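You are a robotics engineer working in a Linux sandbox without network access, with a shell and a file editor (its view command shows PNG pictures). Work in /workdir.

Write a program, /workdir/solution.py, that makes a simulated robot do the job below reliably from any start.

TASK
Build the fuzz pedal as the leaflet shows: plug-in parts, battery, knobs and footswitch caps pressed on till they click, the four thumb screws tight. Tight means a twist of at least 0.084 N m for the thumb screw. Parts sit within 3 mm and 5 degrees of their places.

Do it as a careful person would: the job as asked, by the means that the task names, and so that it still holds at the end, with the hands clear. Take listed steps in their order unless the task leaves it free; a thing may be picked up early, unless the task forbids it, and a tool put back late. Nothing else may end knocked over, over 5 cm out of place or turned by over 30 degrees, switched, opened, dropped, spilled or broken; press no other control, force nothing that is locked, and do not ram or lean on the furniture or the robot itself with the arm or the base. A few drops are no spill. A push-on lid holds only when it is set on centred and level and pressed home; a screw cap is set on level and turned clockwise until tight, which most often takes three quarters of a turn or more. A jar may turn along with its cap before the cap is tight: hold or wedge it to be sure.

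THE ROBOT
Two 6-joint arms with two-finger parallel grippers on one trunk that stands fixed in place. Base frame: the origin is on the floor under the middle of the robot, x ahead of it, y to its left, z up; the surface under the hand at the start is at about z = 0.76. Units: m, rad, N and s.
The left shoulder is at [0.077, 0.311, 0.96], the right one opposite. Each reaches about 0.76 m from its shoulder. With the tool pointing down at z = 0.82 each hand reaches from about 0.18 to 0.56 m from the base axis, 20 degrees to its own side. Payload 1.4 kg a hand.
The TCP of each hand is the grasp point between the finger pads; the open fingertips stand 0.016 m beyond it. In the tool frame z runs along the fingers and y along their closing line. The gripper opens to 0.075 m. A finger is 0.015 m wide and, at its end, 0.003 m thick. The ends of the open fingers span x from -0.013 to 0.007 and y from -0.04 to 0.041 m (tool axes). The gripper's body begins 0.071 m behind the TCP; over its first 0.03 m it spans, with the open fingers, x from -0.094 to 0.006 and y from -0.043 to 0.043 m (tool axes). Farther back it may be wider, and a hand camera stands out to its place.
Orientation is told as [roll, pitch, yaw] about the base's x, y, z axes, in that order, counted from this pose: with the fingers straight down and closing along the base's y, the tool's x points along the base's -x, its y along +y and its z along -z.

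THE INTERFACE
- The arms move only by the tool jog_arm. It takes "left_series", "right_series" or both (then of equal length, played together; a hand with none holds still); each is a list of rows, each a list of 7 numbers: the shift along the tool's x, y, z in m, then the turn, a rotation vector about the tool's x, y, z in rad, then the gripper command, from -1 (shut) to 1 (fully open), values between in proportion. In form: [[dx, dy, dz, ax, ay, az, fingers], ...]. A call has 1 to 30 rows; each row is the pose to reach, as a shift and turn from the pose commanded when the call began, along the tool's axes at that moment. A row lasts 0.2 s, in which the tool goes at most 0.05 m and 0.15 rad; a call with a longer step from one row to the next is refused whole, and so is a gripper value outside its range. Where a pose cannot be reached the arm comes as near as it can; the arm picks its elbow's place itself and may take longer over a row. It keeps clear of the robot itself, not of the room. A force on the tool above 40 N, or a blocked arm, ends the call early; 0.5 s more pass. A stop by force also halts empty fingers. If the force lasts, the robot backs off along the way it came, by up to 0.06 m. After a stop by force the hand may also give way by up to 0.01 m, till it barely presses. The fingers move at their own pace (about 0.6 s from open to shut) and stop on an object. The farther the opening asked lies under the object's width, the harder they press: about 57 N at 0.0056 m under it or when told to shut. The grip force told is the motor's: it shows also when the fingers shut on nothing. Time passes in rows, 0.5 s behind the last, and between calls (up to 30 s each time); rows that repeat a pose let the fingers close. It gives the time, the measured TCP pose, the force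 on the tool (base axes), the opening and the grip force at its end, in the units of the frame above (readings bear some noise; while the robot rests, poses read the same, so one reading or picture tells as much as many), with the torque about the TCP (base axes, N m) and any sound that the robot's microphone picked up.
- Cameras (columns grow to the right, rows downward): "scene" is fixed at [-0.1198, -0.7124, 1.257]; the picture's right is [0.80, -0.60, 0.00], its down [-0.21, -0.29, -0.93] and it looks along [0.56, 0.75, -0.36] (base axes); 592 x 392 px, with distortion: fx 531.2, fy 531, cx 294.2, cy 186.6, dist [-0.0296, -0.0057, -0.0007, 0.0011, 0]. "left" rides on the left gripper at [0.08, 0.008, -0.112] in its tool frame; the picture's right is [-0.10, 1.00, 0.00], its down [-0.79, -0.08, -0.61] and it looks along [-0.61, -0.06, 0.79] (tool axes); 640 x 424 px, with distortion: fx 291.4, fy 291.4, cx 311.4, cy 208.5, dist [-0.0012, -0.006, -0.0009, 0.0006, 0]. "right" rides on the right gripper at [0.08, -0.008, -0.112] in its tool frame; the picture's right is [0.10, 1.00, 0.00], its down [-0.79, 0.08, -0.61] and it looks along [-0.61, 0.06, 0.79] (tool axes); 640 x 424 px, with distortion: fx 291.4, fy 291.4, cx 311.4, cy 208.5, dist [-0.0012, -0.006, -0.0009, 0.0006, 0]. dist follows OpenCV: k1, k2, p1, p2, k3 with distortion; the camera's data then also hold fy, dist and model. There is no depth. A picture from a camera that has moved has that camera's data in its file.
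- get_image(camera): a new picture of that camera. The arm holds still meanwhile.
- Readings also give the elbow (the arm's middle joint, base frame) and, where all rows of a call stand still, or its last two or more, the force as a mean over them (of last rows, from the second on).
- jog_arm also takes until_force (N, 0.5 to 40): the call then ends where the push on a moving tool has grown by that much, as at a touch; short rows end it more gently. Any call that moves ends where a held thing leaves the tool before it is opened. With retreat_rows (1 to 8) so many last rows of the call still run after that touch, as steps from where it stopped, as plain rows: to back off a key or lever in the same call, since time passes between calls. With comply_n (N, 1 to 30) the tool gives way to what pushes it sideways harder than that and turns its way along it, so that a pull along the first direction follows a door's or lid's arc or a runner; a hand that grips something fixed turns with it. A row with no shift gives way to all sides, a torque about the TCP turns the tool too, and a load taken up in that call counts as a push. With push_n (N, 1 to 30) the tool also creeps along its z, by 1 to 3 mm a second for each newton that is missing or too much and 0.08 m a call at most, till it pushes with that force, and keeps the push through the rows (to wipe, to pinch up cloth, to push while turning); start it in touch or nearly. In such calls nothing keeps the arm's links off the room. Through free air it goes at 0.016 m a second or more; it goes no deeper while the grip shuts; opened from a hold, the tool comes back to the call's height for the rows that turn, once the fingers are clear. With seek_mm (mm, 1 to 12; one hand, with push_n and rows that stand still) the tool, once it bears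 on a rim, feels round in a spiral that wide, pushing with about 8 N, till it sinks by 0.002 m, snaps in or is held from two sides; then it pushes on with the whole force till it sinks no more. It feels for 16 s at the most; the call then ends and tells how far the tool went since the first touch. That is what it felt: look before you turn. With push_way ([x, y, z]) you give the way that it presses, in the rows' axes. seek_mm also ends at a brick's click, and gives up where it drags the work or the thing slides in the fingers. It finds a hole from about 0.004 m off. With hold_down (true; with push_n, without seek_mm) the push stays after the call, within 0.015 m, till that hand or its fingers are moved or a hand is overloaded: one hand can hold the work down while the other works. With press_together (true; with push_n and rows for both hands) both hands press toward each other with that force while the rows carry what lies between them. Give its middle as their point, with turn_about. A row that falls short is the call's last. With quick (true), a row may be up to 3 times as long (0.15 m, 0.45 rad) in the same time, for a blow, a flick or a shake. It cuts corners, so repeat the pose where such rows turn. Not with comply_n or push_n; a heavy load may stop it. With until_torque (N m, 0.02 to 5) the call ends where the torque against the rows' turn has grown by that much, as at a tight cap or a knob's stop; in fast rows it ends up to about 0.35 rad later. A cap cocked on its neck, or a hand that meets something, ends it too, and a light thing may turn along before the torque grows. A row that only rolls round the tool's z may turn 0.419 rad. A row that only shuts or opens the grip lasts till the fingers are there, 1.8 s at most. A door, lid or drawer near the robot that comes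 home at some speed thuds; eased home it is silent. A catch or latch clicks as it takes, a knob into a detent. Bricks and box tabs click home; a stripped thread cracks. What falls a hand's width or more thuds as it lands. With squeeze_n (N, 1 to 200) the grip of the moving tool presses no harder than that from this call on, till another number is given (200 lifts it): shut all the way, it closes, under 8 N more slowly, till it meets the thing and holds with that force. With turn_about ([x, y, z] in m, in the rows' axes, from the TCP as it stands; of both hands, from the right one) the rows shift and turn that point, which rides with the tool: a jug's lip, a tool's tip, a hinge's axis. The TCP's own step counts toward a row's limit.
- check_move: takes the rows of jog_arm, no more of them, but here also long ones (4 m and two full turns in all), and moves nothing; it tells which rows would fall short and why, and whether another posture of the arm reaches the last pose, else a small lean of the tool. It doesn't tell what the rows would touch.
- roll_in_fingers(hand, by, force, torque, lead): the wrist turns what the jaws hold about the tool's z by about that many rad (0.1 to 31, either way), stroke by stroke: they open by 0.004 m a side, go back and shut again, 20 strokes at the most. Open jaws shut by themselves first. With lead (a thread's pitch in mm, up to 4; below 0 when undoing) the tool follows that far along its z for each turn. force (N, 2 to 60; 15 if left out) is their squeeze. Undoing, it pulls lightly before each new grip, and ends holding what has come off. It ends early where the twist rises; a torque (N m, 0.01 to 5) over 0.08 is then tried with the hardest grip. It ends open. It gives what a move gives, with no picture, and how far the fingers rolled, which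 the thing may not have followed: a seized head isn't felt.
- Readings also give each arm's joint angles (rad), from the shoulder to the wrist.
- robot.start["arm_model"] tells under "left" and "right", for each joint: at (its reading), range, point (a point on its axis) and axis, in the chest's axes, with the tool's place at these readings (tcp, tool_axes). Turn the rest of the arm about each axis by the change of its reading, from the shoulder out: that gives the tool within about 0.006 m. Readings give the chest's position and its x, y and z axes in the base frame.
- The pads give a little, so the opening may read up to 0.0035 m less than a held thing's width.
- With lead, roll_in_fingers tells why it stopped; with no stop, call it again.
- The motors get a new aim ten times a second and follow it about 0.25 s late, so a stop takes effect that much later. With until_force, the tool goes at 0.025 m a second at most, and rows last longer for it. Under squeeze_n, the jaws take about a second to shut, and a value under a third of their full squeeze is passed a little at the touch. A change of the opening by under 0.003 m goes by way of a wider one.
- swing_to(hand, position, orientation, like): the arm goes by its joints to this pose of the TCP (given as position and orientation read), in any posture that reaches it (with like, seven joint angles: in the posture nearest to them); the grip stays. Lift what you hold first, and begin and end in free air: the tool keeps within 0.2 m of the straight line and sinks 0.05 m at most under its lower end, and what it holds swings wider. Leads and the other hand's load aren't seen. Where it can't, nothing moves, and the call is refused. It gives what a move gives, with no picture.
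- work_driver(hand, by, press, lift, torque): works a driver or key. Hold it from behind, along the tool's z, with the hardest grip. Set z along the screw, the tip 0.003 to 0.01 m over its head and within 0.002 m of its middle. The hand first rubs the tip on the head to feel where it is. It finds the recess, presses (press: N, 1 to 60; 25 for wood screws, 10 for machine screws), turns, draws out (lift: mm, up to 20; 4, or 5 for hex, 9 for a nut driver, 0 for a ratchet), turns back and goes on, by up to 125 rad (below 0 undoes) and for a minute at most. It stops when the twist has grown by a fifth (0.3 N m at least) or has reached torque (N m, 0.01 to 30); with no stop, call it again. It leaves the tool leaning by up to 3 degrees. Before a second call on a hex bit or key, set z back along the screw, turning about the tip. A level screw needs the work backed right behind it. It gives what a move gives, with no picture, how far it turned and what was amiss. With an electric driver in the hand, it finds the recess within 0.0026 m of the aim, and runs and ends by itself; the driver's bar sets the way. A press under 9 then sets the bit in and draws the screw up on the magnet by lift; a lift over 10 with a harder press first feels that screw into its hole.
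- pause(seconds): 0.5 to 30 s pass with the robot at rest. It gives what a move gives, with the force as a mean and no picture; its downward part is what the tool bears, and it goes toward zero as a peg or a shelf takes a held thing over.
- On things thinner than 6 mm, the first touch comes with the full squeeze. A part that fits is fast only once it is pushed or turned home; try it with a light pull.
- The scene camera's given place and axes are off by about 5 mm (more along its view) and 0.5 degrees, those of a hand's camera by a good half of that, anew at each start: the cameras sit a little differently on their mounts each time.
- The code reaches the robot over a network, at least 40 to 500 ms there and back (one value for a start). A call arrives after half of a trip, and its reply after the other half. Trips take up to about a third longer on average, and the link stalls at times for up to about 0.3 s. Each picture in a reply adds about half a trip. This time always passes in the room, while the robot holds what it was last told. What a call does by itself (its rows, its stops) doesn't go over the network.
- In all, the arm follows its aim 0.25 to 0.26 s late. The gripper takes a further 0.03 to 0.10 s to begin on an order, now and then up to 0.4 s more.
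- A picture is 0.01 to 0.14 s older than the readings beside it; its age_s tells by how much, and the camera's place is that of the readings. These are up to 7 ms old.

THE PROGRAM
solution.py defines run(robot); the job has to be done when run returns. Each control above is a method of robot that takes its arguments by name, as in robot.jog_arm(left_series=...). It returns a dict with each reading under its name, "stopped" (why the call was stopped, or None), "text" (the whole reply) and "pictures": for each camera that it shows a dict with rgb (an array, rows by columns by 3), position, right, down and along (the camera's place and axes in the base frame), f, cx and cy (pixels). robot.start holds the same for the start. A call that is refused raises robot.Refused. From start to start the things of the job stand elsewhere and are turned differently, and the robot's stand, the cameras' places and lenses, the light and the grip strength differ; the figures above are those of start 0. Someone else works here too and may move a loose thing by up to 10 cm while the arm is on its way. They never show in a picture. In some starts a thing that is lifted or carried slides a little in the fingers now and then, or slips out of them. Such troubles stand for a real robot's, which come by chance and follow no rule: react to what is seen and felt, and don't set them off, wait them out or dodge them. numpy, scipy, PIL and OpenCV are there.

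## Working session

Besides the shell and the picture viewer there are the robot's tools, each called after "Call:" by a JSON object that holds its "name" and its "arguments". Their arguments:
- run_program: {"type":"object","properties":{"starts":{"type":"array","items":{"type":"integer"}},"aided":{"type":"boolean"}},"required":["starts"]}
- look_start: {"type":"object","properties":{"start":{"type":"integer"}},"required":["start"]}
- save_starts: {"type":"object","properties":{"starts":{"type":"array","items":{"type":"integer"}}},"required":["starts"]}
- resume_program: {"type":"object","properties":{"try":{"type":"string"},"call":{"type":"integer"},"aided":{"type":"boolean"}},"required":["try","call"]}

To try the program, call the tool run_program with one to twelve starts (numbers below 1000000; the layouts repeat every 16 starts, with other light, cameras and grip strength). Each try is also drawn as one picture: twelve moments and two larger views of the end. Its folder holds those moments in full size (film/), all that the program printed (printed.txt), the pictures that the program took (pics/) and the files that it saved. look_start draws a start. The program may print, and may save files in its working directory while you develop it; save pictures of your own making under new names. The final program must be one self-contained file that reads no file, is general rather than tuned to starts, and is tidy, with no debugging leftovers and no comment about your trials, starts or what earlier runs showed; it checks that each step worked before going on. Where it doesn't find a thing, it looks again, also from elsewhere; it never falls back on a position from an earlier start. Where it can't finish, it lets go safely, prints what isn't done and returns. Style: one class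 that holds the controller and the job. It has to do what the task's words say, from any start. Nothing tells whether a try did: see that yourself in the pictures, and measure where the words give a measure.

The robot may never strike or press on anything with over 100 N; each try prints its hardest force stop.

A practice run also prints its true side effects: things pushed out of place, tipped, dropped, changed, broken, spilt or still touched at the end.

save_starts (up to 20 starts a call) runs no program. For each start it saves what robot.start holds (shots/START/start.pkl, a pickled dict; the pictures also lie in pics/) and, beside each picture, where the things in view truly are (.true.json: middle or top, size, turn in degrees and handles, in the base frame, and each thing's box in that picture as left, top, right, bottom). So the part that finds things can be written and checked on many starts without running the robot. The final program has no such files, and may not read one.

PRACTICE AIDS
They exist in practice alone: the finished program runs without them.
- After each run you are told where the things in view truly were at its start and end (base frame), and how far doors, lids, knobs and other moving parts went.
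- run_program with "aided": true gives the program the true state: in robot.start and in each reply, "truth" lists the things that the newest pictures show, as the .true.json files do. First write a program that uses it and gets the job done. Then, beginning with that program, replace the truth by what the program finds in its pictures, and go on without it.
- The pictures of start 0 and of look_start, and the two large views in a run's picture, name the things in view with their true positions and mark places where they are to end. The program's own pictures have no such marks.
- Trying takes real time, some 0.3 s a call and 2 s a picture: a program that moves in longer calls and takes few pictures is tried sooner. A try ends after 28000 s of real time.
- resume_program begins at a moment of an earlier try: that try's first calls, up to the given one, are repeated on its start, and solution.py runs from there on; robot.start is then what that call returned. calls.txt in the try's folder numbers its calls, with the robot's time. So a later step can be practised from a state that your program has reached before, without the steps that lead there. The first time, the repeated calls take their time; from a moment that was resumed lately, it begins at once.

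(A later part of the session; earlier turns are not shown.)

```bash
cd /workdir/dev; cat w9.py w10.py w11.py w1.py; cat runner.py smoke.py; ls -d ../runs/025*
```

```text
"""rank of the true transistors in the survey"""
from w1 import *
from multiprocessing import Pool
def one(d):
    try: b,L=labelled(d)
    except Exception as e: return d+' '+repr(e)
    ts=[t for t in b.left.parts if t.name=='transistor']
    for t in ts: t.pose=None; t.tilt=0
    o=''
    for t in ts:
        r=b.candidates(t,b.views[1:],b.left.tray.pose[:2,3],(0.115,0.105))
        dist=lambda f:[np.linalg.norm((apply(f.pose,t.shape.middle)-p)[:2]) for p,_ in L]
        best=[max([(round(f.merit),round(tilt_of(f.pose)/DEG)) for f in r if dist(f)[i]<0.011],default=None) for i in range(len(L))]
        false=[(round(f.merit),tuple((apply(inverse(b.left.tray.pose),f.pose[:3,3])*1000).round().astype(int).tolist())) for f in r if min(dist(f))>0.011][:1]
        o+=f' true {best} false {false} |'
        if r: b.put(t,b.table,r[0].pose,r[0].doubt)
    return d[-11:]+o
with Pool(2) as p:
    for s in p.imap(one,sorted(glob.glob('/workdir/runs/025_*'))+sorted(glob.glob('/workdir/runs/024_*'))): print(s,flush=True)
from w1 import *
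from multiprocessing import Pool
def one(a):
    f,L=a; b=thaw(f); t,views,a=b.extra
    if len(a)>2 or len(views)>6: return []
    ps_=[p for p,_ in L if (np.abs(p[:2]-a[0])<a[1]).all()]
    if not ps_: return []
    r=b.candidates(t,views,*a); o=[]
    dist=lambda f:[np.linalg.norm((apply(f.pose,t.shape.middle)-p)[:2]) for p in ps_]
    best=[max([(round(f.merit),round(tilt_of(f.pose)/DEG),round(float(f.support),2),round(float(f.tinted),2)) for f in r if dist(f)[i]<0.011],default=None) for i in range(len(ps_))]
    print(f[-26:-15],np.round(a[0],2),best,'false',[round(f.merit) for f in r if min(dist(f))>0.011][:1],flush=True)
    for p in ps_:
        for v in views:
            c=project(v,p)
            if inside(v,c,25):
                bx=np.r_[c-24,c+24].astype(int); im=overlay(b,v,[],2.5,bx,0.7); cv2.putText(im,f[-26:-15][-6:]+f' {np.linalg.norm(p-v.pose[:3,3])*100:.0f}',(2,12),0,0.4,(255,255,255)); o.append(im)
    return o
jobs=[]
for d in ('025_start39','025_start45'):
    d='/workdir/runs/'+d; b,L=labelled(d)
    jobs+=[(f,L) for f in sorted(glob.glob(d+'/ca*_transistor.pkl'),key=lambda f:int(os.path.basename(f)[2:].split('_')[0])) if int(os.path.basename(f)[2:].split('_')[0])<520]
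with Pool(2) as p: ims=sum(p.map(one,jobs,1),[])
tile(ims[:60],15,'/workdir/v/m9.png')
from w1 import *
def votes_for(b,thing,pictures,middle,half,rises,how):
    xs, ys = (np.arange(-each, each, 2 * MM) + centre for centre, each in zip(middle, half))
    grid = np.stack(np.meshgrid(xs, ys, [0.0], indexing="ij"), -1)[:, :, 0]
    ground = b.ground(grid.reshape(-1, 3), thing).reshape(grid.shape[:2])
    size, votes = thing.shape.reach / (2 * MM), []
    for rise in rises:
        grid[..., 2] = ground + rise*MM
        total, voters = np.zeros((2, *grid.shape[:2]), np.float32)
        for picture in pictures:
            pixels = project(picture.view, grid)
            free = sample((~picture.hidden).astype(np.float32), pixels)
            total += free * np.log(sample(cv2.blur(picture.any_tint, (3, 3)), pixels) + 0.1)
            voters += free
        votes.append(cv2.GaussianBlur(np.exp((total - 0.7) / (voters + 0.3)), (0, 0), size / 3))
    votes=how(votes,0)
    peaks = (votes == cv2.dilate(votes, np.ones((int(size) // 2 * 2 + 1,) * 2))) & (votes > 0.13)
    return grid[peaks][np.argsort(-votes[peaks])],-np.sort(-votes[peaks]),votes
cases=[]
for d in ('025_start39','025_start45','025_start41','025_start43','025_start44','025_start37','025_start38','024_start11','024_start13'):
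    d='/workdir/runs/'+d; b,L=labelled(d); t=b.left.parts[-1]; cases.append((d[-11:],b,t,b.views[1:],b.left.tray.pose[:2,3],(0.115,0.105),L))
    for f in {'39':[386],'45':[479]}.get(d[-2:],[]):
        b=thaw(f'{d}/ca{f}_transistor.pkl'); t,views,a=b.extra; cases.append((d[-2:]+f' ca{f}',b,t,views,*a,L))
ims=[]
for nm,b,t,views,mid,half,L in cases:
    for x in b.left.parts[-2:]: x.pose=None
    P=[b.free_tints(v,t) for v in views]; o=''
    for rises,how in (((5,11.2),np.max),((5,8.5),np.max),((7,),np.max),((4,11),np.min)):
        sp,vs,V=votes_for(b,t,P,mid,half,rises,how)
        o+=' | '+' '.join(next((f'{i}:{vs[i]:.2f}' for i,s in enumerate(sp) if np.linalg.norm((s-p)[:2])<0.008),'-') for p,_ in L)
        if rises==(7,): ims.append(cv2.applyColorMap(cv2.resize((np.clip(V[::-1,::-1],0,0.7)/0.7*255).astype(np.uint8),None,fx=2.5,fy=2.5),cv2.COLORMAP_INFERNO))
    print(nm,o)
tile(ims,6,'/workdir/v/m10.png')
"""labelled survey views of transistors"""
from runner import *
from truth import truth
import glob
def labelled(d):
    S=int(d.split('start')[1])%16
    cks=sorted(int(os.path.basename(f)[2:-4]) for f in glob.glob(d+'/ck*.pkl'))
    b=thaw(f'{d}/ck{cks[0]}.pkl'); T=truth(S)
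    ref=[(t,u) for t in b.left.parts if t.pose is not None and t.name in('relay','battery') for u in T if u['name']==t.name]
    off=np.mean([apply(t.pose,t.shape.middle)-u['centre'] for t,u in ref],0)
    return b,[(np.array(u['centre'])+off,u.get('tilt')) for u in T if u['name']=='transistor']
if __name__=='__main__':
    ims=[]
    for d in sorted(glob.glob('/workdir/runs/025_*')):
        b,L=labelled(d)
        for p,tilt in L:
            row=[]
            vs=[v for v in b.views[1:] if inside(v,project(v,p),22) and not silhouette(v,v.gripper,v.pose@v.tool,3)[tuple(project(v,p).astype(int)[::-1])]]
            for v in sorted(vs,key=lambda v:np.linalg.norm(p-v.pose[:3,3]))[:3]:
                c=project(v,p); im=overlay(b,v,[],3.5,np.r_[c-22,c+22].astype(int),0.7); cv2.putText(im,d[-2:]+f' {np.linalg.norm(p-v.pose[:3,3])*100:.0f}',(2,12),0,0.45,(255,255,255)); row.append(im)
            ims+=row+[np.zeros((154,154,3),np.uint8)]*(3-len(row))
    tile(ims,12,'/workdir/v/m3.png')
"""dev harness: logs every call, saves overlays, checkpoints; solution.py = few lines that call main(robot, experiment)."""
import sys,os,pickle,time,traceback,shutil
os.environ.setdefault('OMP_NUM_THREADS','1'); os.environ.setdefault('OPENBLAS_NUM_THREADS','1')
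sys.path.insert(0,'/workdir/dev')
from vis import *
cv2.setNumThreads(1)
class Logged:
    def __init__(s,robot,n0=0):
        s._r=robot; s.start=robot.start; s.Refused=robot.Refused; s.n=n0; s.f=open('calls.pkl','wb'); s.last=robot.start; s.truth={}
        pickle.dump(('start',{},pack(robot.start)),s.f); s.f.flush()
    def __getattr__(s,name):
        fn=getattr(s._r,name)
        def call(**kw):
            try: r=fn(**kw)
            except s.Refused as e:
                pickle.dump((name,kw,str(e)),s.f); s.f.flush(); s.n+=1; raise
            s.n+=1; pickle.dump((name,kw,pack(r)),s.f); s.f.flush()
            if 'clock' in r: s.last=r
            if r.get('truth'): s.truth=r['truth']['things'] if isinstance(r['truth'],dict) else r['truth']
            return r
        return call
def pack(r):
    r=dict(r); r['pictures']={k:{**p,'rgb':cv2.imencode('.png',p['rgb'],[cv2.IMWRITE_PNG_COMPRESSION,1])[1]} for k,p in (r.get('pictures') or {}).items()}; return r
def unpack(r):
    if isinstance(r,str): return r
    r=dict(r); r['pictures']={k:{**p,'rgb':cv2.imdecode(p['rgb'],1)} for k,p in r['pictures'].items()}; return r
def read_calls(d):
    out=[]
    with open(d+'/calls.pkl','rb') as f:
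        while True:
            try: out.append(pickle.load(f))
            except (EOFError,pickle.UnpicklingError): return out
class Done(BaseException): pass
class Replay:
    class Refused(Exception): pass
    def __init__(s,d):
        s.calls=read_calls(d); s.start=unpack(s.calls[0][2]); s.n=0; s.last=s.start
    def __getattr__(s,name):
        def call(**kw):
            s.n+=1
            if s.n>=len(s.calls): raise Done('end of log')
            nm,k,r=s.calls[s.n]
            if nm!=name: raise Done(f'diverged at {s.n}: {name} instead of {nm}')
            if isinstance(r,str): raise s.Refused(r)
            r=unpack(r)
            if 'clock' in r: s.last=r
            return r
        return call
def extra_text(r):
    import re
    keep=[l for l in r['text'].split('\n') if not re.match(r'(clock|(left|right)_(position|orientation|ft_|width|gripper_f|joint|elbow)|chest|(left|right) joints allow|truth)',l)]
    return ' | '.join(keep)[:600]
def survey(b,h,hook=None):
    if not hasattr(b,'T'): b.T={n:b.add(n) for n in DECKS}
    T=b.T; s=1 if h is b.left else -1; n,n2=('board','parts tray') if s>0 else ('panel','panel tray')
    b.travel(h,frame((0.45,0.2*s,0.955),TOOL_DOWN)); b.look(h); first=b.views[-1]
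    ok=b.find_outline(T[n],first,(0.58,0.2*s),(0.1,0.1),np.arange(0,360,7.5)*DEG)
    mid=T[n].pose[:3,3]-((0.055,0,0.012) if s>0 else (0.042,0,0.015))
    for (x,y),bear,dist in (((-0.03,0),0,0.22),((-0.05,0.045),-30,0.17),((0.04,0.045),-25,0.17),((0.05,0),0,0.18),((0.04,-0.045),35,0.17),((-0.05,-0.045),40,0.17),((-0.06,0),0,0.17)):
        b.travel(h,b.viewpoint(h,mid+(x,y,0),bear*DEG,dist)); b.look(h)
    ok2=b.find_outline(T[n2],first,mid[:2],(0.05,0.05),np.arange(-12,13,3)*DEG)
    if hook: hook(b,h)
    b.travel(h,b.viewpoint(h,np.array([0.57,-0.02,0.77]),0,0.22)); b.look(h)
    if T['enclosure'].pose is None: ok3=b.find_outline(T['enclosure'],b.views[-1],(0.55,-0.02),(0.1,0.08),np.arange(-12,13,4)*DEG)
    else: ok3=b.measure(b.views[-1],T['enclosure']) or print('no lock')
    b.travel(h,b.viewpoint(h,T['enclosure'].pose[:3,3]+(0,0,0.01),40*s*DEG,0.18)); b.look(h)
    if not(ok and ok2 and ok3): print('SURVEY',h.side,ok,ok2,ok3)
def freeze(b,path,extra=None):
    """light snapshot: the pictures are taken from the run's calls.pkl again"""
    r=b.robot; b.robot=None; keep=[(v,v.rgb,v.fields,v.tints) for v in b.views]; shapes=b.shapes; own={k:b.__dict__.pop(k) for k in list(b.__dict__) if callable(b.__dict__[k])}
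    for v in b.views:
        if hasattr(v,'n'): v.rgb=v.fields=None
        v.tints={}
    b.extra=extra; b.shapes=None
    try: pickle.dump(b,open(path,'wb'))
    finally:
        b.robot=r; b.shapes=shapes; b.extra=None; b.__dict__.update(own)
        for v,*k in keep: v.rgb,v.fields,v.tints=k
_look=PedalBuilder.look
def look(b,*a):
    n=getattr(b.robot,'n',None); r=_look(b,*a)
    if n is not None: b.views[-1].n=n+1
    return r
PedalBuilder.look=look
CALLS={}
def checkpoint(b,label=''):
    if isinstance(b.robot,Logged): freeze(b,f'ck{b.robot.n}.pkl'); print('CK',b.robot.n,label)
def thaw(path,robot=None,d=None):
    b=pickle.load(open(path,'rb')); b.shapes=make_shapes(); d=d or os.path.dirname(path)
    for t in b.things: t.shape=b.shapes[t.name]; t.tilt=getattr(t,'tilt',0.0)
    for v in b.views:
        if v.rgb is None:
            if d not in CALLS: CALLS.clear(); CALLS[d]=read_calls(d)
            w=make_view(unpack(CALLS[d][v.n][2])['pictures'][v.hand.side]); v.rgb,v.fields=w.rgb,w.fields
    b.robot=robot; return b
def resume(robot,run,n):
    import glob
    return thaw(glob.glob(f'/workdir/runs/{run}*/ck{n}.pkl')[0],Logged(robot,n))
def rerun(exp,run,n0,run0,spy=None):
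    """replays a resumed run with the same code"""
    import glob
    r=Replay(glob.glob(f'/workdir/runs/{run}*')[0]); b=thaw(glob.glob(f'/workdir/runs/{run0}*/ck{n0}.pkl')[0],r)
    if spy: spy(b)
    try: exp(b)
    except Done as e: print(e)
    return b
"""runs the job's control flow on a kinematic fake robot with perception stubbed out"""
import sys,faulthandler; faulthandler.dump_traceback_later(280,exit=True)
from tr import *
import importlib
if len(sys.argv)>2: importlib.import_module(sys.argv[2])
P.screw=lambda *a:0
class Fake:
    class Refused(Exception): pass
    def __init__(s,b):
        s.b=b; s.n=0; s.r={'stopped':None,'text':'','clock':0}; s.cmd={h.side:h.command for h in b.hands}; s.w={h.side:h.width for h in b.hands}; s.expect=0; s.turns=0; s.fill()
    def fill(s):
        for h in s.b.hands:
            j=joints_for(h.arm,s.cmd[h.side]); j=np.clip(h.joints,j-h.lead[1],j-h.lead[0]); T=tool_pose(h.arm,j+np.sign(j-h.joints)*JOINT_PLAY); k=h.side
            s.r.update({k+'_position':T[:3,3],k+'_orientation':Rotation.from_matrix(T[:3,:3]@TOOL_DOWN).as_euler('xyz'),k+'_width':s.w[k],k+'_ft_force':[0,0,0],k+'_ft_torque':[0,0,0.2*(s.turns%8>4)],k+'_joint angles':[0]*7,k+'_gripper_force':0})
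        s.n+=1; return dict(s.r)
    def jog_arm(s,**kw):
        for k in s.cmd:
            rows=kw.get(k+'_series')
            if rows:
                R=np.array(rows); assert len(R)<=30
                d=np.diff(np.vstack([np.zeros(7),R]),axis=0); assert np.linalg.norm(d[:,:3],axis=1).max()<=0.05
                s.cmd[k]=s.cmd[k]@frame(R[-1,:3],turn(R[-1,3:6])); s.w[k]=(R[-1,6]+1)/2*WIDEST or s.expect-0.001
                s.turns+=kw.get('squeeze_n',200)<200
        return s.fill()
    def swing_to(s,**k): return s.fill()
    pause=swing_to
side=sys.argv[1]
b=thaw('/workdir/runs/019_start3/ck79.pkl' if side=='left' else '/workdir/runs/019_start2/ck227.pkl'); b.pedal=b.enclosure; b.robot=F=Fake(b)
class Fits(dict):
    def get(s,k,d=None): return Record(taken=True,support=1,count=1)
b.views[-1].fits=Fits()
for v in b.views: v.fits=Fits()
P.look=P.measure=P.read_pointer=lambda *a:True; prog.match=lambda *a:Record(support=1,merit=0)
def insp(b,h,t):
    if abs(t.pose[2,3]-0.758)<0.009 or t.pose[0,3]>0.47:
        fall=b.ground(apply(t.pose,[t.shape.middle]),t)[0]-apply(t.pose,t.shape.skin)[:,2].min(); b.put(t,b.table,nudged(t.pose,np.r_[0,0,fall-0.0008,0.04,0.03,0.05]),doubt(1,1,1,1)); b.level(t); say(b,'level',ps(t.pose))
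    return True
P.inspect=insp
if side=='right':
    e,p=b.enclosure,b.right.plate; E,Q=e.pose,p.pose; e.parent=b.table; b.put(e,b.table,E,doubt(1,1,1,1)); b.put(p,b.table,Q,doubt(1,1,1,1))
P.find_pedal=P.survey=lambda *a:None
g0=P.grip
def grip(b,h,t,g): F.expect=g.width; g0(b,h,t,g)
P.grip=grip
p0=P.push
def push(b,h,p,f): b.clicked|=bool(np.linalg.norm(f[-1])>12); return p0(b,h,p,f*0)
P.push=push
steps=b.steps()
if side=='right':
    b.left.plate.fitted=True; b.inner[0].thing=b.left.plate; b.right.plate.fitted=False
b.inner[0].thing=b.left.plate; b.inner[0].place=b.inner[0].places[0]
steps=steps[3:10] if side=='left' else steps[10:]
for s in steps:
    if s[0].startswith('tighten'): F.expect=0.0126
    b.insist(*s[1:])
for h in b.hands: b.insist(b.park,h)
print(OUT)
../runs/025_start32
../runs/025_start35
../runs/025_start37
../runs/025_start38
../runs/025_start39
../runs/025_start41
../runs/025_start42
../runs/025_start43
../runs/025_start44
../runs/025_start45
../runs/025_start46
../runs/025_start47
```

```bash
cd /workdir; for d in runs/025_start*; do echo == $d; grep -E "Setback|Not done|is built" $d/log.txt | cut -c1-150 | head -12; done
```

```text
== runs/025_start32
Setback: the fingers did not close on the chip.
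Setback: the panel does not lie in its place.
Setback: the panel does not lie in its place.
Setback: the panel does not lie in its place.
Setback: the panel does not lie in its place.
Setback: the fingers did not close on the panel.
Not done: fit a panel, fit a screw, fit a screw, fit a screw, fit a screw, tighten a screw, tighten a screw, tighten a screw, tighten a screw, fit a k
== runs/025_start35
Setback: the screw does not lie in its place.
Setback: a screw is not to be found.
Setback: a screw is not to be found.
Setback: a screw is not to be found.
Setback: a screw is not to be found.
Not done: fit a screw, tighten a screw, tighten a screw, tighten a screw, tighten a screw, fit a knob, fit a knob, fit a knob, fit a cap, fit a cap.
== runs/025_start37
Setback: the panel does not lie in its place.
The pedal is built.
== runs/025_start38
The pedal is built.
== runs/025_start39
Setback: a transistor is not to be found.
Setback: a transistor is not to be found.
Setback: a transistor is not to be found.
Setback: a transistor is not to be found.
Setback: a transistor is not to be found.
Not done: fit a transistor, fit a transistor, fit a battery, find the parts on the right, bring the enclosure near, fit a panel, fit a screw, fit a sc
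== runs/025_start41
Setback: no grip takes the transistor where it is to go.
Setback: the screw does not lie in its place.
The pedal is built.
== runs/025_start42
Setback: the screw does not lie in its place.
Setback: the pedal is not where it was.
Setback: the fingers did not close on the pedal.
The pedal is built.
== runs/025_start43
Setback: the fingers did not close on the board.
The pedal is built.
== runs/025_start44
Setback: the panel does not lie in its place.
Setback: the screw does not lie in its place.
Setback: a screw is not to be found.
Setback: a screw is not to be found.
Setback: a screw is not to be found.
Setback: a screw is not to be found.
Not done: fit a screw, fit a screw, tighten a screw, tighten a screw, tighten a screw, tighten a screw, fit a knob, fit a knob, fit a knob, fit a cap,
== runs/025_start45
Setback: the battery has slipped out of the fingers.
Setback: the pedal is not where it was.
Setback: the pedal is not where it was.
Setback: the pedal is not where it was.
Setback: the fingers did not close on the pedal.
The pedal is built.
== runs/025_start46
Setback: the fingers did not close on the transistor.
Setback: the transistor lies where it cannot be gripped.
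Setback: a transistor is not to be found.
Setback: a transistor is not to be found.
Setback: a transistor is not to be found.
Not done: fit a transistor, fit a battery, find the parts on the right, bring the enclosure near, fit a panel, fit a screw, fit a screw, fit a screw, 
== runs/025_start47
Setback: the right arm was stopped on its way.
The pedal is built.
```

```bash
cd /workdir; python3 dev/steps.py runs/025_start44 13 full | cut -c1-170 | tail -60; python3 dev/steps.py runs/025_start44 14 full | cut -c1-170 | head -50
```

```text
 661 ===== install right screw cpu 195
 668 cand screw 29 s0.60 c0.65 [506.6 -234.2 782.6] t0 [28, 24, 7]
 668 plan screw direct contact [0.0 0.0 14.4] w 12.6 lean 0 1 room 9
 678 gripped 11.4 pre: screw s0.55 n36 u0.9 calls 10
 680 lifted 11.4 screw unseen [0.1 0.0 25.3]
 682  aim True pedal s0.55 n218 u6.3  [0.3 0.2 14.4][0.3 -0.7 0.4]
 684  lined 2 [0.1 -0.1 8.5][0.0 0.0 0.9]
 685  aim True pedal s0.47 n197 u3.9  [0.4 -0.1 7.9][0.1 -0.1 0.8]
 691  lined 6 [0.1 -0.0 6.5][-0.2 0.4 -4.6]
 692   down [-0.5 0.5 3.7][-0.0 0.2 -0.4] [1.1 0.2 4.4]
 693   push 3 [-0.4 0.6 3.6][-0.0 0.2 -0.4] [1.1 0.1 2.3]
 694   push 1 [-0.6 0.5 3.6][-0.0 0.2 -0.4] [0.5 -1.0 0.3]
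 695   down [-0.1 1.0 8.5][0.0 0.1 -0.4] [1.1 0.1 -1.5]
 696  aim True pedal s0.47 n200 u3.6  [0.4 1.2 8.6][0.2 -0.0 -0.3]
 698  lined 2 [-0.1 0.1 6.4][-0.1 0.3 0.4]
 699   down [0.4 0.6 3.7][0.0 0.1 0.1] [1.8 0.3 5.7]
 700   push 3 [0.4 0.5 3.6][-0.0 0.1 0.2] [1.1 0.8 1.7]
 701   push 1 [0.3 0.5 3.6][-0.0 0.1 0.2] [0.7 0.3 -0.5]
 702   down [0.0 0.8 8.7][0.1 0.2 0.2] [0.5 -0.1 -1.3]
 703  aim True pedal s0.48 n199 u2.7  [0.3 0.7 8.7][0.2 0.1 0.2]
 705  lined 2 [0.9 0.3 6.7][-0.1 0.4 -3.2]
 706   down [0.8 0.3 3.6][0.1 0.1 -0.0] [-0.2 0.9 4.6]
 707   push 3 [0.9 0.4 3.4][0.1 0.1 -0.0] [-0.5 0.1 2.4]
 708   push 1 [0.4 0.1 3.5][0.0 0.2 -0.0] [-1.0 -0.2 -0.5]
 709   down [0.7 0.3 8.7][0.1 0.1 -0.0] [0.1 -0.4 -1.0]
 710  aim True pedal s0.53 n204 u4.0  [1.1 0.5 8.9][0.1 -0.0 -0.0]
 712  lined 2 [-0.6 0.4 6.9][0.2 -0.1 -0.8]
 713   down [-0.4 1.4 3.8][0.2 -0.2 -0.0] [-0.5 0.1 3.8]
 714   push 3 [-0.3 1.5 3.6][0.2 -0.2 -0.0] [-1.1 0.4 2.4]
 715   push 1 [-0.7 1.3 3.7][0.2 -0.1 0.0] [-0.9 0.1 -1.2]
 716   down [-1.4 1.0 6.6][0.0 0.2 0.0] [-0.3 0.1 -1.7]
 717  aim True pedal s0.55 n183 u3.1  [-1.3 0.9 6.6][0.1 0.1 0.0]
 719  lined 2 [-0.1 -1.1 6.6][0.0 0.2 0.2]
 720   down [0.3 -0.7 3.5][0.1 0.1 -0.0] [1.7 -0.3 5.1]
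 721   push 3 [0.2 -0.8 3.4][0.1 0.2 -0.0] [-0.1 0.2 2.0]
 722   push 1 [0.1 -0.8 3.3][0.0 0.2 -0.0] [-0.2 -0.2 -0.1]
 723   down [-0.1 -0.9 7.8][-0.0 0.4 -0.0] [-0.7 -0.1 -1.9]
 724  aim True pedal s0.47 n207 u2.5  [0.0 -1.0 7.8][-0.0 0.3 -0.1]
 730  lined 6 [0.8 0.8 6.5][0.1 -0.2 4.9]
 731   down [0.3 0.8 3.4][-0.2 0.1 0.2] [1.5 0.5 5.5]
 732   push 3 [0.2 0.8 3.3][-0.2 0.1 0.2] [0.3 -0.1 2.8]
 733   push 1 [0.1 0.7 3.2][-0.2 0.1 0.2] [0.8 0.8 0.8]
 734   down [-0.7 0.3 6.9][-0.3 0.4 0.2] [0.2 -0.6 -0.7]
 735  aim True pedal s0.47 n190 u2.9  [-0.4 0.3 6.9][-0.3 0.3 0.1]
 741  lined 6 [-1.0 -0.0 6.6][-0.5 0.5 -0.9]
 742   down [-1.7 -1.1 3.2][-0.3 0.3 -0.0] [1.7 1.4 4.8]
 743   push 3 [-1.7 -1.1 3.2][-0.3 0.3 -0.0] [0.4 0.8 2.9]
 744   push 1 [-1.9 -1.1 3.2][-0.3 0.3 0.0] [0.3 0.9 0.9]
 745   down [-2.9 -1.7 7.4][-0.4 0.6 0.0] [0.3 -0.4 -1.7]
 746  aim True pedal s0.55 n197 u4.3  [-2.7 -1.7 7.5][-0.4 0.5 -0.0]
 748  lined 2 [1.3 -1.0 6.4][-0.2 0.2 -0.4]
 749   down [2.3 -0.3 -0.1][0.1 -0.1 0.1] [0.6 -0.6 0.8]
 749 ENTERED screw
 750   down [2.2 -0.3 -0.5][0.2 -0.2 0.1] [2.8 -1.2 2.6]
 759 sits True [1.0 -0.9 -0.1][-3.3 -2.9 0.6] screw s0.61 n28 u2.4 ; screw s0.58 n41 u5.6
 759 ===== install right screw cpu 208
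 766 cand screw 15 s0.53 c0.36 [505.6 -183.0 782.3] t1 [15, 5, -1]
 772 cand screw 25 s0.51 c0.47 [505.1 -184.8 782.5] t2 [25, 21, 4]
 772 plan screw direct contact [0.0 0.0 13.8] w 12.6 lean 2 2 room 9
 779 gripped 11.5 pre: screw s0.63 n39 u0.9 calls 7
 781 lifted 11.5 screw unseen [1.7 -0.0 24.6]
 783  aim True pedal s0.46 n157 u3.7  [2.0 1.2 17.4][0.3 -0.3 0.1]
 787  lined 4 [-0.2 0.0 7.9][0.2 0.0 -0.2]
 788  aim True pedal s0.41 n166 u4.3  [0.5 0.2 8.4][0.2 -0.2 -0.2]
 795  lined 7 [-0.3 -0.4 6.2][0.7 0.9 5.2]
 796   down [0.9 0.8 0.4][0.2 0.1 0.1] [-0.4 0.1 1.1]
 796 ENTERED screw
 797   down [0.7 0.8 -0.3][0.2 0.0 -0.1] [0.8 1.2 -0.6]
 805 sits True [-0.0 -0.7 0.8][-2.6 0.6 0.8] screw s0.54 n41 u1.2 ; screw s0.71 n28 u2.9
```

```bash
cd /workdir; for s in 35 41 42; do echo == $s; grep -B14 -m1 "Setback: the screw does not lie" runs/025_start$s/log.txt | cut -c1-170; done; for s in 32 37 44; do echo == $s; grep -B1 "Setback: the panel does not lie" runs/025_start$s/log.txt | cut -c1-170; done
```

```text
== 35
 856 sits True [0.1 -1.1 0.5][-0.7 0.5 -1.0] screw s0.51 n41 u1.4 ; screw s0.73 n38 u2.5
 856 ===== install right screw cpu 271
 863 cand screw 22 s0.66 c0.47 [457.5 -143.0 786.9] t1 [21, 21, 21]
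 863 plan screw direct contact [0.0 0.0 13.8] w 12.6 lean 0 1 room 9
 872 gripped 11.3 pre: screw s0.57 n39 u2.6 calls 9
 874 lifted 11.3 screw unseen [1.5 -0.0 25.5]
 876  aim True pedal s0.53 n316 u4.7  [-0.8 0.3 15.6][0.2 0.4 0.2]
 884  lined 8 [-0.0 0.2 9.0][-0.0 0.3 1.1]
 885  aim True pedal s0.54 n314 u3.8  [0.0 0.4 9.1][0.1 0.3 1.1]
 889  lined 4 [-0.2 -0.3 6.8][-0.1 -0.1 -0.0]
 890   down [-0.3 -0.3 0.1][-0.3 0.2 -0.1] [-1.2 0.1 1.6]
 890 ENTERED screw
 891   down [-0.3 -0.1 -2.0][-0.1 0.0 -0.1] [1.2 1.6 -0.1]
 899 sits False [-0.2 0.7 -3.1][-0.1 -0.3 -0.4] screw s0.94 n28 u3.0 ; screw s0.79 n39 u1.9
Setback: the screw does not lie in its place.
== 41
 734 ===== install right screw cpu 305
 741 cand screw 24 s0.70 c0.41 [478.2 -191.4 783.2] t2 [24, 18, 0]
 741 plan screw direct contact [0.0 0.0 14.7] w 12.6 lean 3 2 room 9
 752 gripped 11.3 pre: screw s0.76 n39 u2.4 calls 11
 754 lifted 11.3 screw unseen [-0.8 0.0 25.4]
 756  aim True pedal s0.62 n332 u4.4  [-0.7 -1.2 14.4][-0.1 0.4 -0.3]
 762  lined 6 [-0.2 0.1 8.4][0.2 0.4 -1.4]
 763   SLID [0.5 0.2 2.1] [-0.4 -0.5 -0.0]
 763  aim True pedal s0.59 n326 u3.0  [-0.6 0.4 6.4][0.8 0.0 -1.3]
 766  lined 3 [0.2 0.1 6.3][0.3 -0.3 -0.8]
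 767   down [-0.8 -0.6 0.9][-0.1 -0.0 -0.2] [-2.9 -2.7 2.0]
 767 ENTERED screw
 768   down [-0.8 -0.6 0.4][-0.2 0.2 -0.1] [-3.6 -1.6 1.8]
 777 sits False [-2.1 -0.9 3.1][-0.5 3.5 -0.6] screw s0.53 n45 u1.8 ; screw s0.85 n38 u3.1
Setback: the screw does not lie in its place.
== 42
 711 cand screw 32 s0.68 c0.65 [483.2 -140.1 781.8] t2 [31, 25, 4]
 711 plan screw direct contact [0.0 0.0 14.7] w 12.6 lean 2 3 room 9
 720 gripped 11.3 pre: screw s0.68 n38 u1.7 calls 9
 722 lifted 11.3 screw unseen [0.3 -0.0 25.6]
 724  aim True pedal s0.61 n267 u4.7  [1.5 -1.5 17.3][-0.1 -0.6 -0.0]
 730  lined 6 [-0.1 -0.2 8.8][0.0 -0.0 -0.8]
 731  aim True pedal s0.59 n264 u2.6  [0.4 0.2 8.9][0.1 -0.2 -0.8]
 739  lined 8 [0.3 -0.2 5.8][0.5 0.2 6.2]
 740   down [0.6 0.8 1.6][0.1 -0.1 0.1] [2.7 3.2 0.5]
 741   push 3 [2.3 1.3 0.4][0.2 -0.5 0.1] [-1.1 0.2 0.8]
 742   push 1 [2.3 1.3 0.4][0.2 -0.5 0.1] [-1.5 -0.3 -0.3]
 742 ENTERED screw
 743   down [1.7 0.9 -0.5][0.2 -0.4 0.1] [4.4 2.0 2.8]
 751 sits False [2.6 -0.5 0.7][-3.1 -6.9 -0.0] screw s0.87 n28 u3.2 ; screw s0.46 n39 u0.4
Setback: the screw does not lie in its place.
== 32
 487 sits False [-0.1 -0.4 1.8][1.0 -0.9 0.3] panel s0.67 n243 u2.7 ; panel s0.59 n290 u2.8
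Setback: the panel does not lie in its place.
--
 549 sits False [-0.1 -0.6 1.7][1.1 -0.8 0.4] panel s0.67 n244 u3.9 ; panel s0.60 n291 u2.7
Setback: the panel does not lie in its place.
--
 605 sits False [-0.4 -0.9 1.8][1.2 -0.9 0.3] panel s0.68 n243 u4.3 ; panel s0.61 n285 u3.2
Setback: the panel does not lie in its place.
--
 662 sits False [-0.5 -0.9 1.7][1.0 -1.0 0.1] panel s0.68 n243 u2.2 ; panel s0.58 n295 u2.2
Setback: the panel does not lie in its place.
== 37
 462 sits False [1.2 -0.8 1.8][0.7 -0.8 0.1] panel s0.66 n237 u6.0 ; panel s0.69 n291 u5.7
Setback: the panel does not lie in its place.
== 44
 611 sits False [-0.1 -1.0 2.8][0.5 -1.1 0.3] panel s0.61 n237 u3.1 ; panel s0.60 n287 u2.4
Setback: the panel does not lie in its place.
```

```bash
cd /workdir; grep -B24 -m1 "Setback: the screw does not lie" runs/025_start44/log.txt | cut -c1-170; for s in 37 38 43 45 47; do echo == $s; grep -A3 "ENTERED screw" runs/025_start$s/log.txt | grep sits | cut -c1-110; done; grep -c . /dev/null; for s in 35 37 38 41 42 43 44 45 47; do echo -n "$s: "; awk '/===== install right screw/{n=0} /lined/{n++} /ENTERED screw/{printf "%d ", n-1}' runs/025_start$s/log.txt; echo; done
```

```text
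 781 lifted 11.5 screw unseen [1.7 -0.0 24.6]
 783  aim True pedal s0.46 n157 u3.7  [2.0 1.2 17.4][0.3 -0.3 0.1]
 787  lined 4 [-0.2 0.0 7.9][0.2 0.0 -0.2]
 788  aim True pedal s0.41 n166 u4.3  [0.5 0.2 8.4][0.2 -0.2 -0.2]
 795  lined 7 [-0.3 -0.4 6.2][0.7 0.9 5.2]
 796   down [0.9 0.8 0.4][0.2 0.1 0.1] [-0.4 0.1 1.1]
 796 ENTERED screw
 797   down [0.7 0.8 -0.3][0.2 0.0 -0.1] [0.8 1.2 -0.6]
 805 sits True [-0.0 -0.7 0.8][-2.6 0.6 0.8] screw s0.54 n41 u1.2 ; screw s0.71 n28 u2.9
 805 ===== install right screw cpu 221
 812 cand screw 19 s0.56 c0.41 [503.6 -135.8 783.4] t5 [19, 18, -4]
 812 plan screw direct contact [0.0 0.0 14.7] w 12.6 lean 2 3 room 9
 820 gripped 11.4 pre: screw s0.71 n39 u1.9 calls 8
 822 lifted 11.4 screw unseen [-0.7 0.0 25.8]
 824  aim True pedal s0.51 n334 u5.5  [1.5 0.1 15.3][0.2 -0.1 -0.3]
 826  lined 2 [0.0 -0.0 8.7][-0.1 0.1 -1.4]
 827  aim True pedal s0.51 n323 u4.7  [0.4 0.7 8.6][0.2 0.2 -1.3]
 830  lined 3 [0.1 0.2 6.6][-0.8 0.1 -4.5]
 831   down [-0.4 0.2 1.5][-0.5 0.2 -0.3] [0.5 0.0 2.9]
 832   push 3 [-0.5 0.2 0.9][-0.5 0.1 -0.3] [-0.9 -0.9 2.3]
 833   push 1 [-1.0 -0.0 1.0][-0.5 0.3 -0.3] [-1.6 -0.6 0.8]
 833 ENTERED screw
 834   down [-0.5 0.6 0.8][-0.2 0.2 -0.2] [3.1 1.7 1.2]
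 843 sits False [-1.2 0.3 1.1][-0.3 0.3 -0.2] screw s0.20 n38 u3.1 ; screw s0.34 n27 u6.0
Setback: the screw does not lie in its place.
== 37
 555 sits True [1.3 -1.6 -0.1][-6.7 -3.0 -0.1] screw s0.92 n28 u3.6 ; screw s0.63 n41 u2.8
 604 sits True [0.7 -1.3 0.9][-5.0 -0.4 -0.1] screw s0.49 n42 u2.4 ; screw s0.75 n28 u1.5
 651 sits True [2.0 -0.1 -0.2][0.3 -2.2 0.3] screw s0.79 n38 u1.1 ; screw s0.46 n40 u2.4
 721 sits True [-0.9 0.6 -0.5][0.6 0.1 1.0] screw s0.69 n38 u1.2 ; screw s0.92 n38 u3.7
== 38
 483 sits True [-0.7 -0.9 0.4][-3.0 -0.7 -0.2] screw s0.71 n28 u3.0 ; screw s0.65 n40 u1.8
 522 sits True [1.0 -0.8 0.8][-1.9 -0.6 -0.7] screw s0.70 n38 u1.7 ; screw s0.49 n41 u3.3
 596 sits True [-0.1 -0.9 1.1][-0.2 1.3 -0.3] screw s0.51 n42 u1.8 ; screw s0.61 n38 u2.0
 635 sits True [0.8 1.5 -0.0][0.6 -3.3 0.4] screw s0.83 n38 u3.5 ; screw s0.61 n39 u4.7
== 43
 551 sits True [-0.1 0.2 -0.1][-3.0 -0.3 0.3] screw s0.78 n27 u1.9 ; screw s0.64 n41 u3.3
 595 sits True [0.5 -0.4 1.2][-2.5 0.5 -0.6] screw s0.76 n38 u2.0 ; screw s0.47 n42 u3.0
 636 sits True [0.4 -0.5 0.9][-1.7 -1.5 0.2] screw s0.65 n39 u2.0 ; screw s0.48 n42 u2.6
 669 sits True [0.3 0.9 0.4][0.9 -0.2 0.1] screw s0.65 n38 u1.6 ; screw s0.75 n38 u2.2
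== 45
 808 sits True [-0.4 -0.5 0.9][1.7 0.9 -0.0] screw s0.61 n38 u1.8 ; screw s0.66 n39 u2.1
 843 sits True [0.8 -0.5 0.7][-1.7 -3.5 0.3] screw s0.76 n38 u2.1 ; screw s0.54 n40 u3.0
 881 sits True [0.9 -0.7 0.6][-1.7 -3.0 -0.5] screw s0.71 n38 u1.1 ; screw s0.74 n38 u1.9
 917 sits True [0.2 0.6 -0.6][0.2 -2.3 0.7] screw s0.82 n39 u3.7 ; screw s0.60 n38 u2.3
== 47
 665 sits True [0.3 -0.8 0.9][-2.8 2.8 -0.3] screw s0.65 n41 u2.0 ; screw s0.60 n38 u1.8
 709 sits True [0.1 0.5 0.2][-1.1 2.6 0.2] screw s0.88 n33 u4.0 ; screw s0.53 n41 u3.3
 768 sits True [1.6 0.2 -2.0][3.2 1.6 0.3] screw s0.65 n38 u4.0 ; screw s0.51 n39 u2.0
 806 sits True [0.2 -0.4 -0.3][-2.1 -0.8 0.7] screw s0.81 n38 u3.4 ; screw s0.81 n39 u2.7
0
35: 2 1 2 1 
37: 1 2 3 5 
38: 1 1 4 1 
41: 1 1 1 3 1 
42: 1 1 3 1 7 
43: 1 1 1 1 
44: 8 1 1 
45: 1 1 1 1 
47: 1 1 3 1 
```

```bash
cd /workdir; python3 dev/steps.py runs/025_start42 17 full | cut -c1-150 | head -50;  python3 dev/steps.py runs/025_start45 18 full | cut -c1-150 | head -40
```

```text
 934 ===== tighten right screw cpu 337
 942  wind 0 18 T 0.05 w 11.3 grip 20.5 pedal yaw -0.9 off [0.0 0.4 -1.5]
 946  wind 1 18 T 0.06 w 11.8 grip 22.5 pedal yaw -0.8 off [0.1 0.5 -0.5]
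 950  wind 2 18 T 0.04 w 11.5 grip 22.9 pedal yaw -0.9 off [0.0 0.8 -1.1]
 954  wind 3 18 T 0.06 w 11.7 grip 21.6 pedal yaw -1.2 off [-0.3 1.0 -1.0]
 958  wind 4 18 T 0.07 w 12.0 grip 23.1 pedal yaw -1.2 off [0.7 -0.2 -0.7]
 962  wind 5 18 T 0.09 w 11.7 grip 22.3 pedal yaw -1.3 off [-0.2 0.2 -1.3]
 966  wind 6 18 T 0.07 w 11.4 grip 22.4 pedal yaw -1.5 off [-0.1 0.5 -1.1]
 970  wind 7 18 T 0.06 w 11.7 grip 21.8 pedal yaw -1.6 off [0.3 0.3 -1.2]
 973  wind 8 18 T 0.02 w 11.5 grip 21.7 pedal yaw -1.6 off [0.9 -0.4 0.3]
 977  wind 9 18 T 0.07 w 11.6 grip 21.0 pedal yaw -1.6 off [0.4 0.2 -0.0]
 980  wind 10 18 T 0.07 w 11.9 grip 21.9 pedal yaw -1.6 off [0.6 -0.2 0.3]
 985  wind 11 18 T 0.09 w 11.7 grip 21.9 pedal yaw -1.6 off [-0.8 0.4 -1.3]
 989  wind 12 55 T 0.12 w 11.3 grip 57.9 pedal yaw -2.0 off [-1.5 0.8 -0.7]
 990  wind 12 18 T 0.11 w 11.7 grip 20.3 pedal yaw -2.0 off [-1.6 1.4 -0.7]
 994  wind 13 55 T 0.19 w 11.0 grip 57.9 pedal yaw -12.0 off [0.2 0.2 0.4]
 997  wind 14 55 T 0.17 w 11.0 grip 58.2 pedal yaw -13.2 off [0.3 1.2 1.3]
1087 ===== tighten right screw cpu 301
1096  wind 0 18 T 0.03 w 11.6 grip 19.9 pedal yaw -11.2 off [0.1 -0.2 0.2]
1099  wind 1 18 T 0.05 w 11.9 grip 20.0 pedal yaw -11.2 off [0.3 -0.7 0.5]
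1103  wind 2 18 T 0.09 w 11.8 grip 19.2 pedal yaw -11.0 off [-0.0 -0.7 -1.2]
1106  wind 3 18 T 0.08 w 11.7 grip 19.3 pedal yaw -11.1 off [0.3 -0.5 -1.8]
1110  wind 4 18 T 0.04 w 11.7 grip 19.5 pedal yaw -11.2 off [0.9 -1.0 -0.1]
1113  wind 5 18 T 0.07 w 11.9 grip 19.2 pedal yaw -11.1 off [0.4 -0.3 -1.2]
1117  wind 6 18 T 0.02 w 11.8 grip 19.7 pedal yaw -11.2 off [-0.0 -0.7 -1.4]
1120  wind 7 18 T 0.04 w 11.9 grip 19.0 pedal yaw -11.2 off [0.1 -0.6 -1.1]
1124  wind 8 18 T 0.03 w 11.6 grip 19.6 pedal yaw -11.4 off [0.2 -0.6 -1.0]
1127  wind 9 18 T 0.05 w 11.6 grip 19.7 pedal yaw -11.3 off [0.0 -0.1 -0.1]
1130  wind 10 18 T 0.05 w 11.8 grip 21.9 pedal yaw -11.4 off [0.4 -0.8 -1.4]
1133  wind 11 18 T 0.14 w 11.6 grip 21.1 pedal yaw -11.5 off [1.3 -1.0 -0.5]
1136  wind 12 55 T 0.15 w 11.2 grip 55.7 pedal yaw -11.5 off [-0.8 -0.0 -0.6]
1137  wind 12 18 T 0.13 w 11.6 grip 19.7 pedal yaw -11.5 off [0.4 -0.8 -0.8]
1140  wind 13 55 T 0.26 w 11.3 grip 55.4 pedal yaw -11.6 off [-0.5 -0.9 -0.4]
1144  wind 14 55 T 0.29 w 11.1 grip 55.0 pedal yaw -13.1 off [0.3 -1.7 0.3]
```

```bash
cd /workdir; grep -h -B3 -A2 "robot's body" runs/025_start*/log.txt | cut -c1-260 | head -60; grep -c "out of reach" runs/025_start*/log.txt
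```

```text
 189 plan chip REST [303.09 274.26 760.83] yaw -126.0 tilt 70.0 contact [-3.8 0.0 8.6] w 19.7 lean 6 5 room 9
 202 gripped 18.7 pre: chip s0.39 n48 u2.1 calls 13
 204 lifted 18.7 chip unseen [-9.4 0.0 19.1]
 215   !! None left hand out of reach, approached as far as the arm can: row 20 (row 20: the arm would meet the robot's body; short by 0.006 m and 0.0 rad)
 219 cand chip 35 s0.51 c0.59 [302.6 273.8 760.6] t68 [35, 34, 34]
 219 plan chip direct contact [-1.1 0.0 10.4] w 19.7 lean 30 37 room 9
--
 241   down [2.5 -1.6 5.3][-0.2 -0.5 0.2] [-0.4 -0.5 3.0]
 242   push 7 [1.0 -0.4 4.1][-0.1 -0.1 0.3] [1.1 -0.4 5.3]
 243   push 10 [-0.3 -0.1 1.1][0.0 0.2 0.2] [1.1 -0.6 7.0]
 244   !! None left hand out of reach, approached as far as the arm can: row 2 (row 2: the arm would meet the robot's body; short by 0.01 m and 0.035 rad) heard: snap
 244   push 13 [-1.2 1.0 -1.8][0.3 0.5 0.3] [1.7 0.0 9.5]
 246   push 1 [0.8 -0.0 -0.6][0.0 -0.0 0.5] [-1.2 1.8 0.8]
--
 614 cand screw 20 s0.55 c0.40 [441.9 -220.4 783.2] t4 [19, 6, 2]
 614 ===== fetch_pedal right  cpu 208
 616 outline enclosure True [336.5   20.71 759.6 ] yaw -1.2 tilt 0.0
 620   !! None right hand out of reach, approached as far as the arm can: row 3 (row 3: the arm would meet the robot's body; short by 0.014 m and 0.0 rad)
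 621 tour enclosure s0.78 n242 u5.5 ; enclosure s0.62 n290 u5.2 [336.38  23.41 762.08] yaw -1.7 tilt 0.2
 621 plan enclosure direct contact [-25.0 -71.0 28.7] w 3.0 lean 0 0 room 9
--
 220  lined 8 [0.6 -0.4 7.1][0.2 0.1 0.0]
 221   down [1.5 -1.3 5.2][-0.0 -0.0 0.0] [-0.5 -0.3 3.7]
 222   push 7 [0.2 -1.0 4.4][0.0 0.2 -0.2] [0.4 -0.1 4.2]
 223   !! None left hand out of reach, approached as far as the arm can: row 2 (row 2: the arm would meet the robot's body; short by 0.004 m and 0.017 rad)
 223   push 10 [-0.7 -0.8 3.0][-0.0 0.4 -0.2] [1.3 -2.2 5.8]
 225   !! None left hand out of reach, approached as far as the arm can: row 2 (row 2: the arm would meet the robot's body; short by 0.01 m and 0.035 rad)
 225   push 13 [-0.9 -0.5 2.9][0.0 0.5 -0.3] [2.1 -0.5 6.2]
 227   !! None left hand out of reach, approached as far as the arm can: row 2 (row 2: the arm would meet the robot's body; short by 0.026 m and 0.087 rad)
 227   push 16 [-0.8 -0.9 3.0][-0.0 0.4 -0.3] [2.3 -0.2 5.5]
 229   push 1 [0.2 -1.2 3.4][-0.1 0.2 -0.2] [1.1 -1.3 0.8]
--
 232   down [2.3 0.3 2.9][-0.0 -0.4 0.1] [-1.0 2.7 0.7]
 233   push 7 [1.0 1.3 0.4][0.3 0.0 0.1] [0.3 -1.7 4.9]
 234   push 10 [0.2 1.4 -0.2][0.3 0.2 0.0] [0.7 -0.3 8.3]
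 235   !! None left hand out of reach, approached as far as the arm can: row 2 (row 2: the arm would meet the robot's body; short by 0.011 m and 0.035 rad)
 235   push 13 [0.3 1.3 -0.3][0.3 0.2 0.0] [1.7 -0.9 8.8]
 237   !! None left hand out of reach, approached as far as the arm can: row 2 (row 2: the arm would meet the robot's body; short by 0.011 m and 0.035 rad)
 237   push 16 [0.3 1.7 -0.7][0.4 0.2 0.0] [1.3 -1.4 8.9]
 239   push 1 [2.0 0.9 0.1][0.1 -0.2 0.2] [0.9 0.4 -0.2]
 240   down [2.0 0.8 0.1][0.1 -0.2 0.2] [-1.1 2.0 2.1]
 241   push 7 [0.8 0.7 -0.3][0.1 0.1 0.0] [0.8 0.8 5.5]
 242   push 10 [0.3 1.4 -0.9][0.2 0.2 -0.1] [0.9 -0.4 7.8]
 243   !! None left hand out of reach, approached as far as the arm can: row 2 (row 2: the arm would meet the robot's body; short by 0.011 m and 0.035 rad)
 243   push 13 [-0.1 1.9 -1.0][0.4 0.3 -0.0] [1.8 -0.6 9.8]
 245   !! None left hand out of reach, approached as far as the arm can: row 2 (row 2: the arm would meet the robot's body; short by 0.014 m and 0.052 rad)
 245   push 16 [-0.0 1.6 -1.5][0.3 0.2 -0.1] [-0.5 1.0 9.3]
 247   !! None left hand out of reach, approached as far as the arm can: row 2 (row 2: the arm would meet the robot's body; short by 0.031 m and 0.105 rad)
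 247   push 20 [0.8 2.1 -1.1][0.2 0.2 0.1] [1.6 -1.7 9.3]
 249   !! None left hand out of reach, approached as far as the arm can: row 2 (row 2: the arm would meet the robot's body; short by 0.019 m and 0.07 rad)
 249   push 24 [0.4 2.4 -1.3][0.3 0.3 0.1] [2.4 -1.2 7.2]
 251   !! None left hand out of reach, approached as far as the arm can: row 2 (row 2: the arm would meet the robot's body; short by 0.032 m and 0.105 rad)
 251   push 28 [0.3 2.6 -1.2][0.3 0.3 0.2] [1.9 -1.1 6.9]
 253   push 1 [2.0 1.3 -0.3][-0.0 -0.1 0.3] [0.5 1.2 0.6]
--
 560 cand screw 30 s0.61 c0.71 [480.8 -147.1 782.1] t2 [30, 14, 7]
 560 ===== fetch_pedal right  cpu 233
 562 outline enclosure True [360.94  17.65 756.46] yaw -0.4 tilt 0.1
 566   !! None right hand out of reach, approached as far as the arm can: row 3 (row 3: the arm would meet the robot's body; short by 0.012 m and 0.0 rad)
 567 tour enclosure s0.76 n230 u4.7 ; enclosure s0.73 n303 u3.8 [359.53  19.58 757.99] yaw -0.2 tilt 0.5
runs/025_start32/log.txt:2
runs/025_start35/log.txt:1
runs/025_start37/log.txt:0
runs/025_start38/log.txt:0
runs/025_start39/log.txt:0
runs/025_start41/log.txt:0
runs/025_start42/log.txt:11
runs/025_start43/log.txt:0
runs/025_start44/log.txt:2
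runs/025_start45/log.txt:0
runs/025_start46/log.txt:12
runs/025_start47/log.txt:0
```

```bash
cd /workdir; grep -B12 -A14 -m1 "did not close on the transistor" runs/025_start46/log.txt | cut -c1-170; cat dev/t25.py
```

```text
 310   !! None heard: snap
 310   push 13 [-0.5 1.8 -0.2][0.6 0.1 0.1] [-0.8 1.2 9.4]
 311   push 1 [-0.5 1.0 -0.1][0.4 0.1 0.0] [-1.3 1.3 -0.3]
 311 ENTERED transistor
 314 ===== install left transistor cpu 141
 321 cand transistor 8 s0.17 c0.51 [533.4 251.2 790.5] t90 [8, 5, 5]
 328 cand transistor 11 s0.22 c0.47 [532.5 250.6 793.8] t96 [10, 10, 2]
 328 NOT THERE
 334 cand transistor 9 s0.19 c0.31 [531.7 249.1 791.3] t90 [9, 9, 7]
 341 cand transistor 15 s0.30 c0.60 [531.4 250.7 791.4] t90 [14, 14, 14]
 347 cand transistor 19 s0.26 c0.56 [531.4 250.4 792.6] t94 [18, 18, 18]
 347 plan transistor REST [295.83 264.26 765.36] yaw 144.0 tilt 90.0 contact [0.0 0.0 9.8] w 9.7 lean 14 10 room 9
Setback: the fingers did not close on the transistor.
 361 RECOVER None 0.2
 371 sits True [-0.4 0.8 -0.5][-0.3 -0.3 -0.6] board s0.52 n379 u1.4 ; board s0.56 n358 u1.5
 378 cand transistor 2 s0.18 c0.19 [527.2 248.6 785.7] t0 [-2, -2, -3]
 378 NOT THERE
 384 cand transistor 24 s0.36 c0.71 [502.2 334.8 763.8] t91 [22, 19, 19]
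 391 cand transistor 12 s0.26 c0.51 [501.9 335.6 765.0] t91 [12, 12, 12]
 398 cand transistor 18 s0.26 c0.53 [501.6 335.5 765.3] t91 [17, 17, 16]
Setback: the transistor lies where it cannot be gripped.
 398 RECOVER None 75.1
 406 sits True [-0.4 0.4 -0.6][0.2 -0.4 -0.5] board s0.55 n394 u2.3 ; board s0.56 n354 u2.2
 413 cand transistor 14 s0.26 c0.53 [502.4 335.2 764.5] t90 [14, 14, 13]
 420 cand transistor 16 s0.22 c0.50 [502.5 335.1 764.3] t90 [15, 15, 14]
 420 NOT THERE
 426 cand transistor 15 s0.15 c0.57 [501.6 334.7 764.2] t90 [14, 14, 11]
"""planner chains from random resting poses"""
from runner import *
from multiprocessing import Pool
PedalBuilder.screw=lambda *a:0
def world(side):
    b=thaw('/workdir/runs/019_start3/ck79.pkl' if side=='left' else '/workdir/runs/019_start2/ck227.pkl'); b.pedal=b.enclosure
    b.steps()
    if side=='right':
        b.right.plate.name='pedal'; b.right.plate.shape=b.shapes['pedal']
        for t in [b.enclosure,b.left.plate]+b.left.parts: t.pose=None
    return b
def one(job):
    side,name,kind,seed=job; b=world(side); h=getattr(b,side); rg=np.random.default_rng(seed)
    seat=next(s for s in b.inner+b.outer if s.name==name); t=next(t for t in h.parts if t.name==name)
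    R=[r for r in resting_turns(name) if {'up':r[2,2]>0.9,'side':abs(r[2,2])<0.5 and abs(r[2,1])<0.5,'end':abs(r[2,1])>0.9,'down':r[2,2]<-0.9}[kind]][0]; R=about_z(rg.uniform(0,6.3))@R
    while True:
        p=np.r_[h.tray.pose[:2,3]+rg.uniform(-0.085,0.085,2),0]; p[2]=b.ground(p[None])[0]-(t.shape.skin@R[2]).min()
        P=frame(p,R)
        if all(gap_between(o.shape,o.pose,t.shape,shifted(P,UP*0.004*('tray' in o.name)),0.003)>=0.003 for o in b.others(t)): break
    b.put(t,b.table,P,doubt(1,1,1,1)); out=[]; t0=time.time()
    for k in range(5):
        try: g=b.plan(h,t,[seat.base.pose@p for p in seat.places])
        except Setback as e: out.append('FAIL '+str(e)[-22:]); break
        A=t.pose@g.tool; B=g.place@g.tool; out.append(f'{np.arccos(min(1,-A[2,2]))/DEG:.0f}>{np.arccos(min(1,-B[2,2]))/DEG:.0f}'+('' if g.direct else f'@{g.place[0,3]:.2f}t{tilt_of(g.place)/DEG:.0f}')+('' if g.room>0.008 else ' tight'))
        if g.direct: break
        b.put(t,b.table,nudged(g.place,np.r_[rg.normal(0,0.0015,2),0,0,0,rg.normal(0,0.07)]),doubt(1,1,1,1))
    print(name,kind,(p[:2]*1000).round(),*out,f'{time.time()-t0:.0f}s',flush=True)
jobs=[('left',n,k,s) for n,k in (('capacitor','side'),('transistor','side'),('chip','side'),('relay','side'),('relay','end'),('chip','end'),('chip','down'),('capacitor','down'),('transistor','down')) for s in range(3)]
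jobs+=[('right',n,k,s) for n in ('screw','knob','cap') for k in ('side','down') for s in range(2)]
if len(sys.argv)>1: jobs=[j for j in jobs if j[1] in sys.argv[1:]]
if __name__=='__main__':
  with Pool(2) as p: p.map(one,jobs,1)
```

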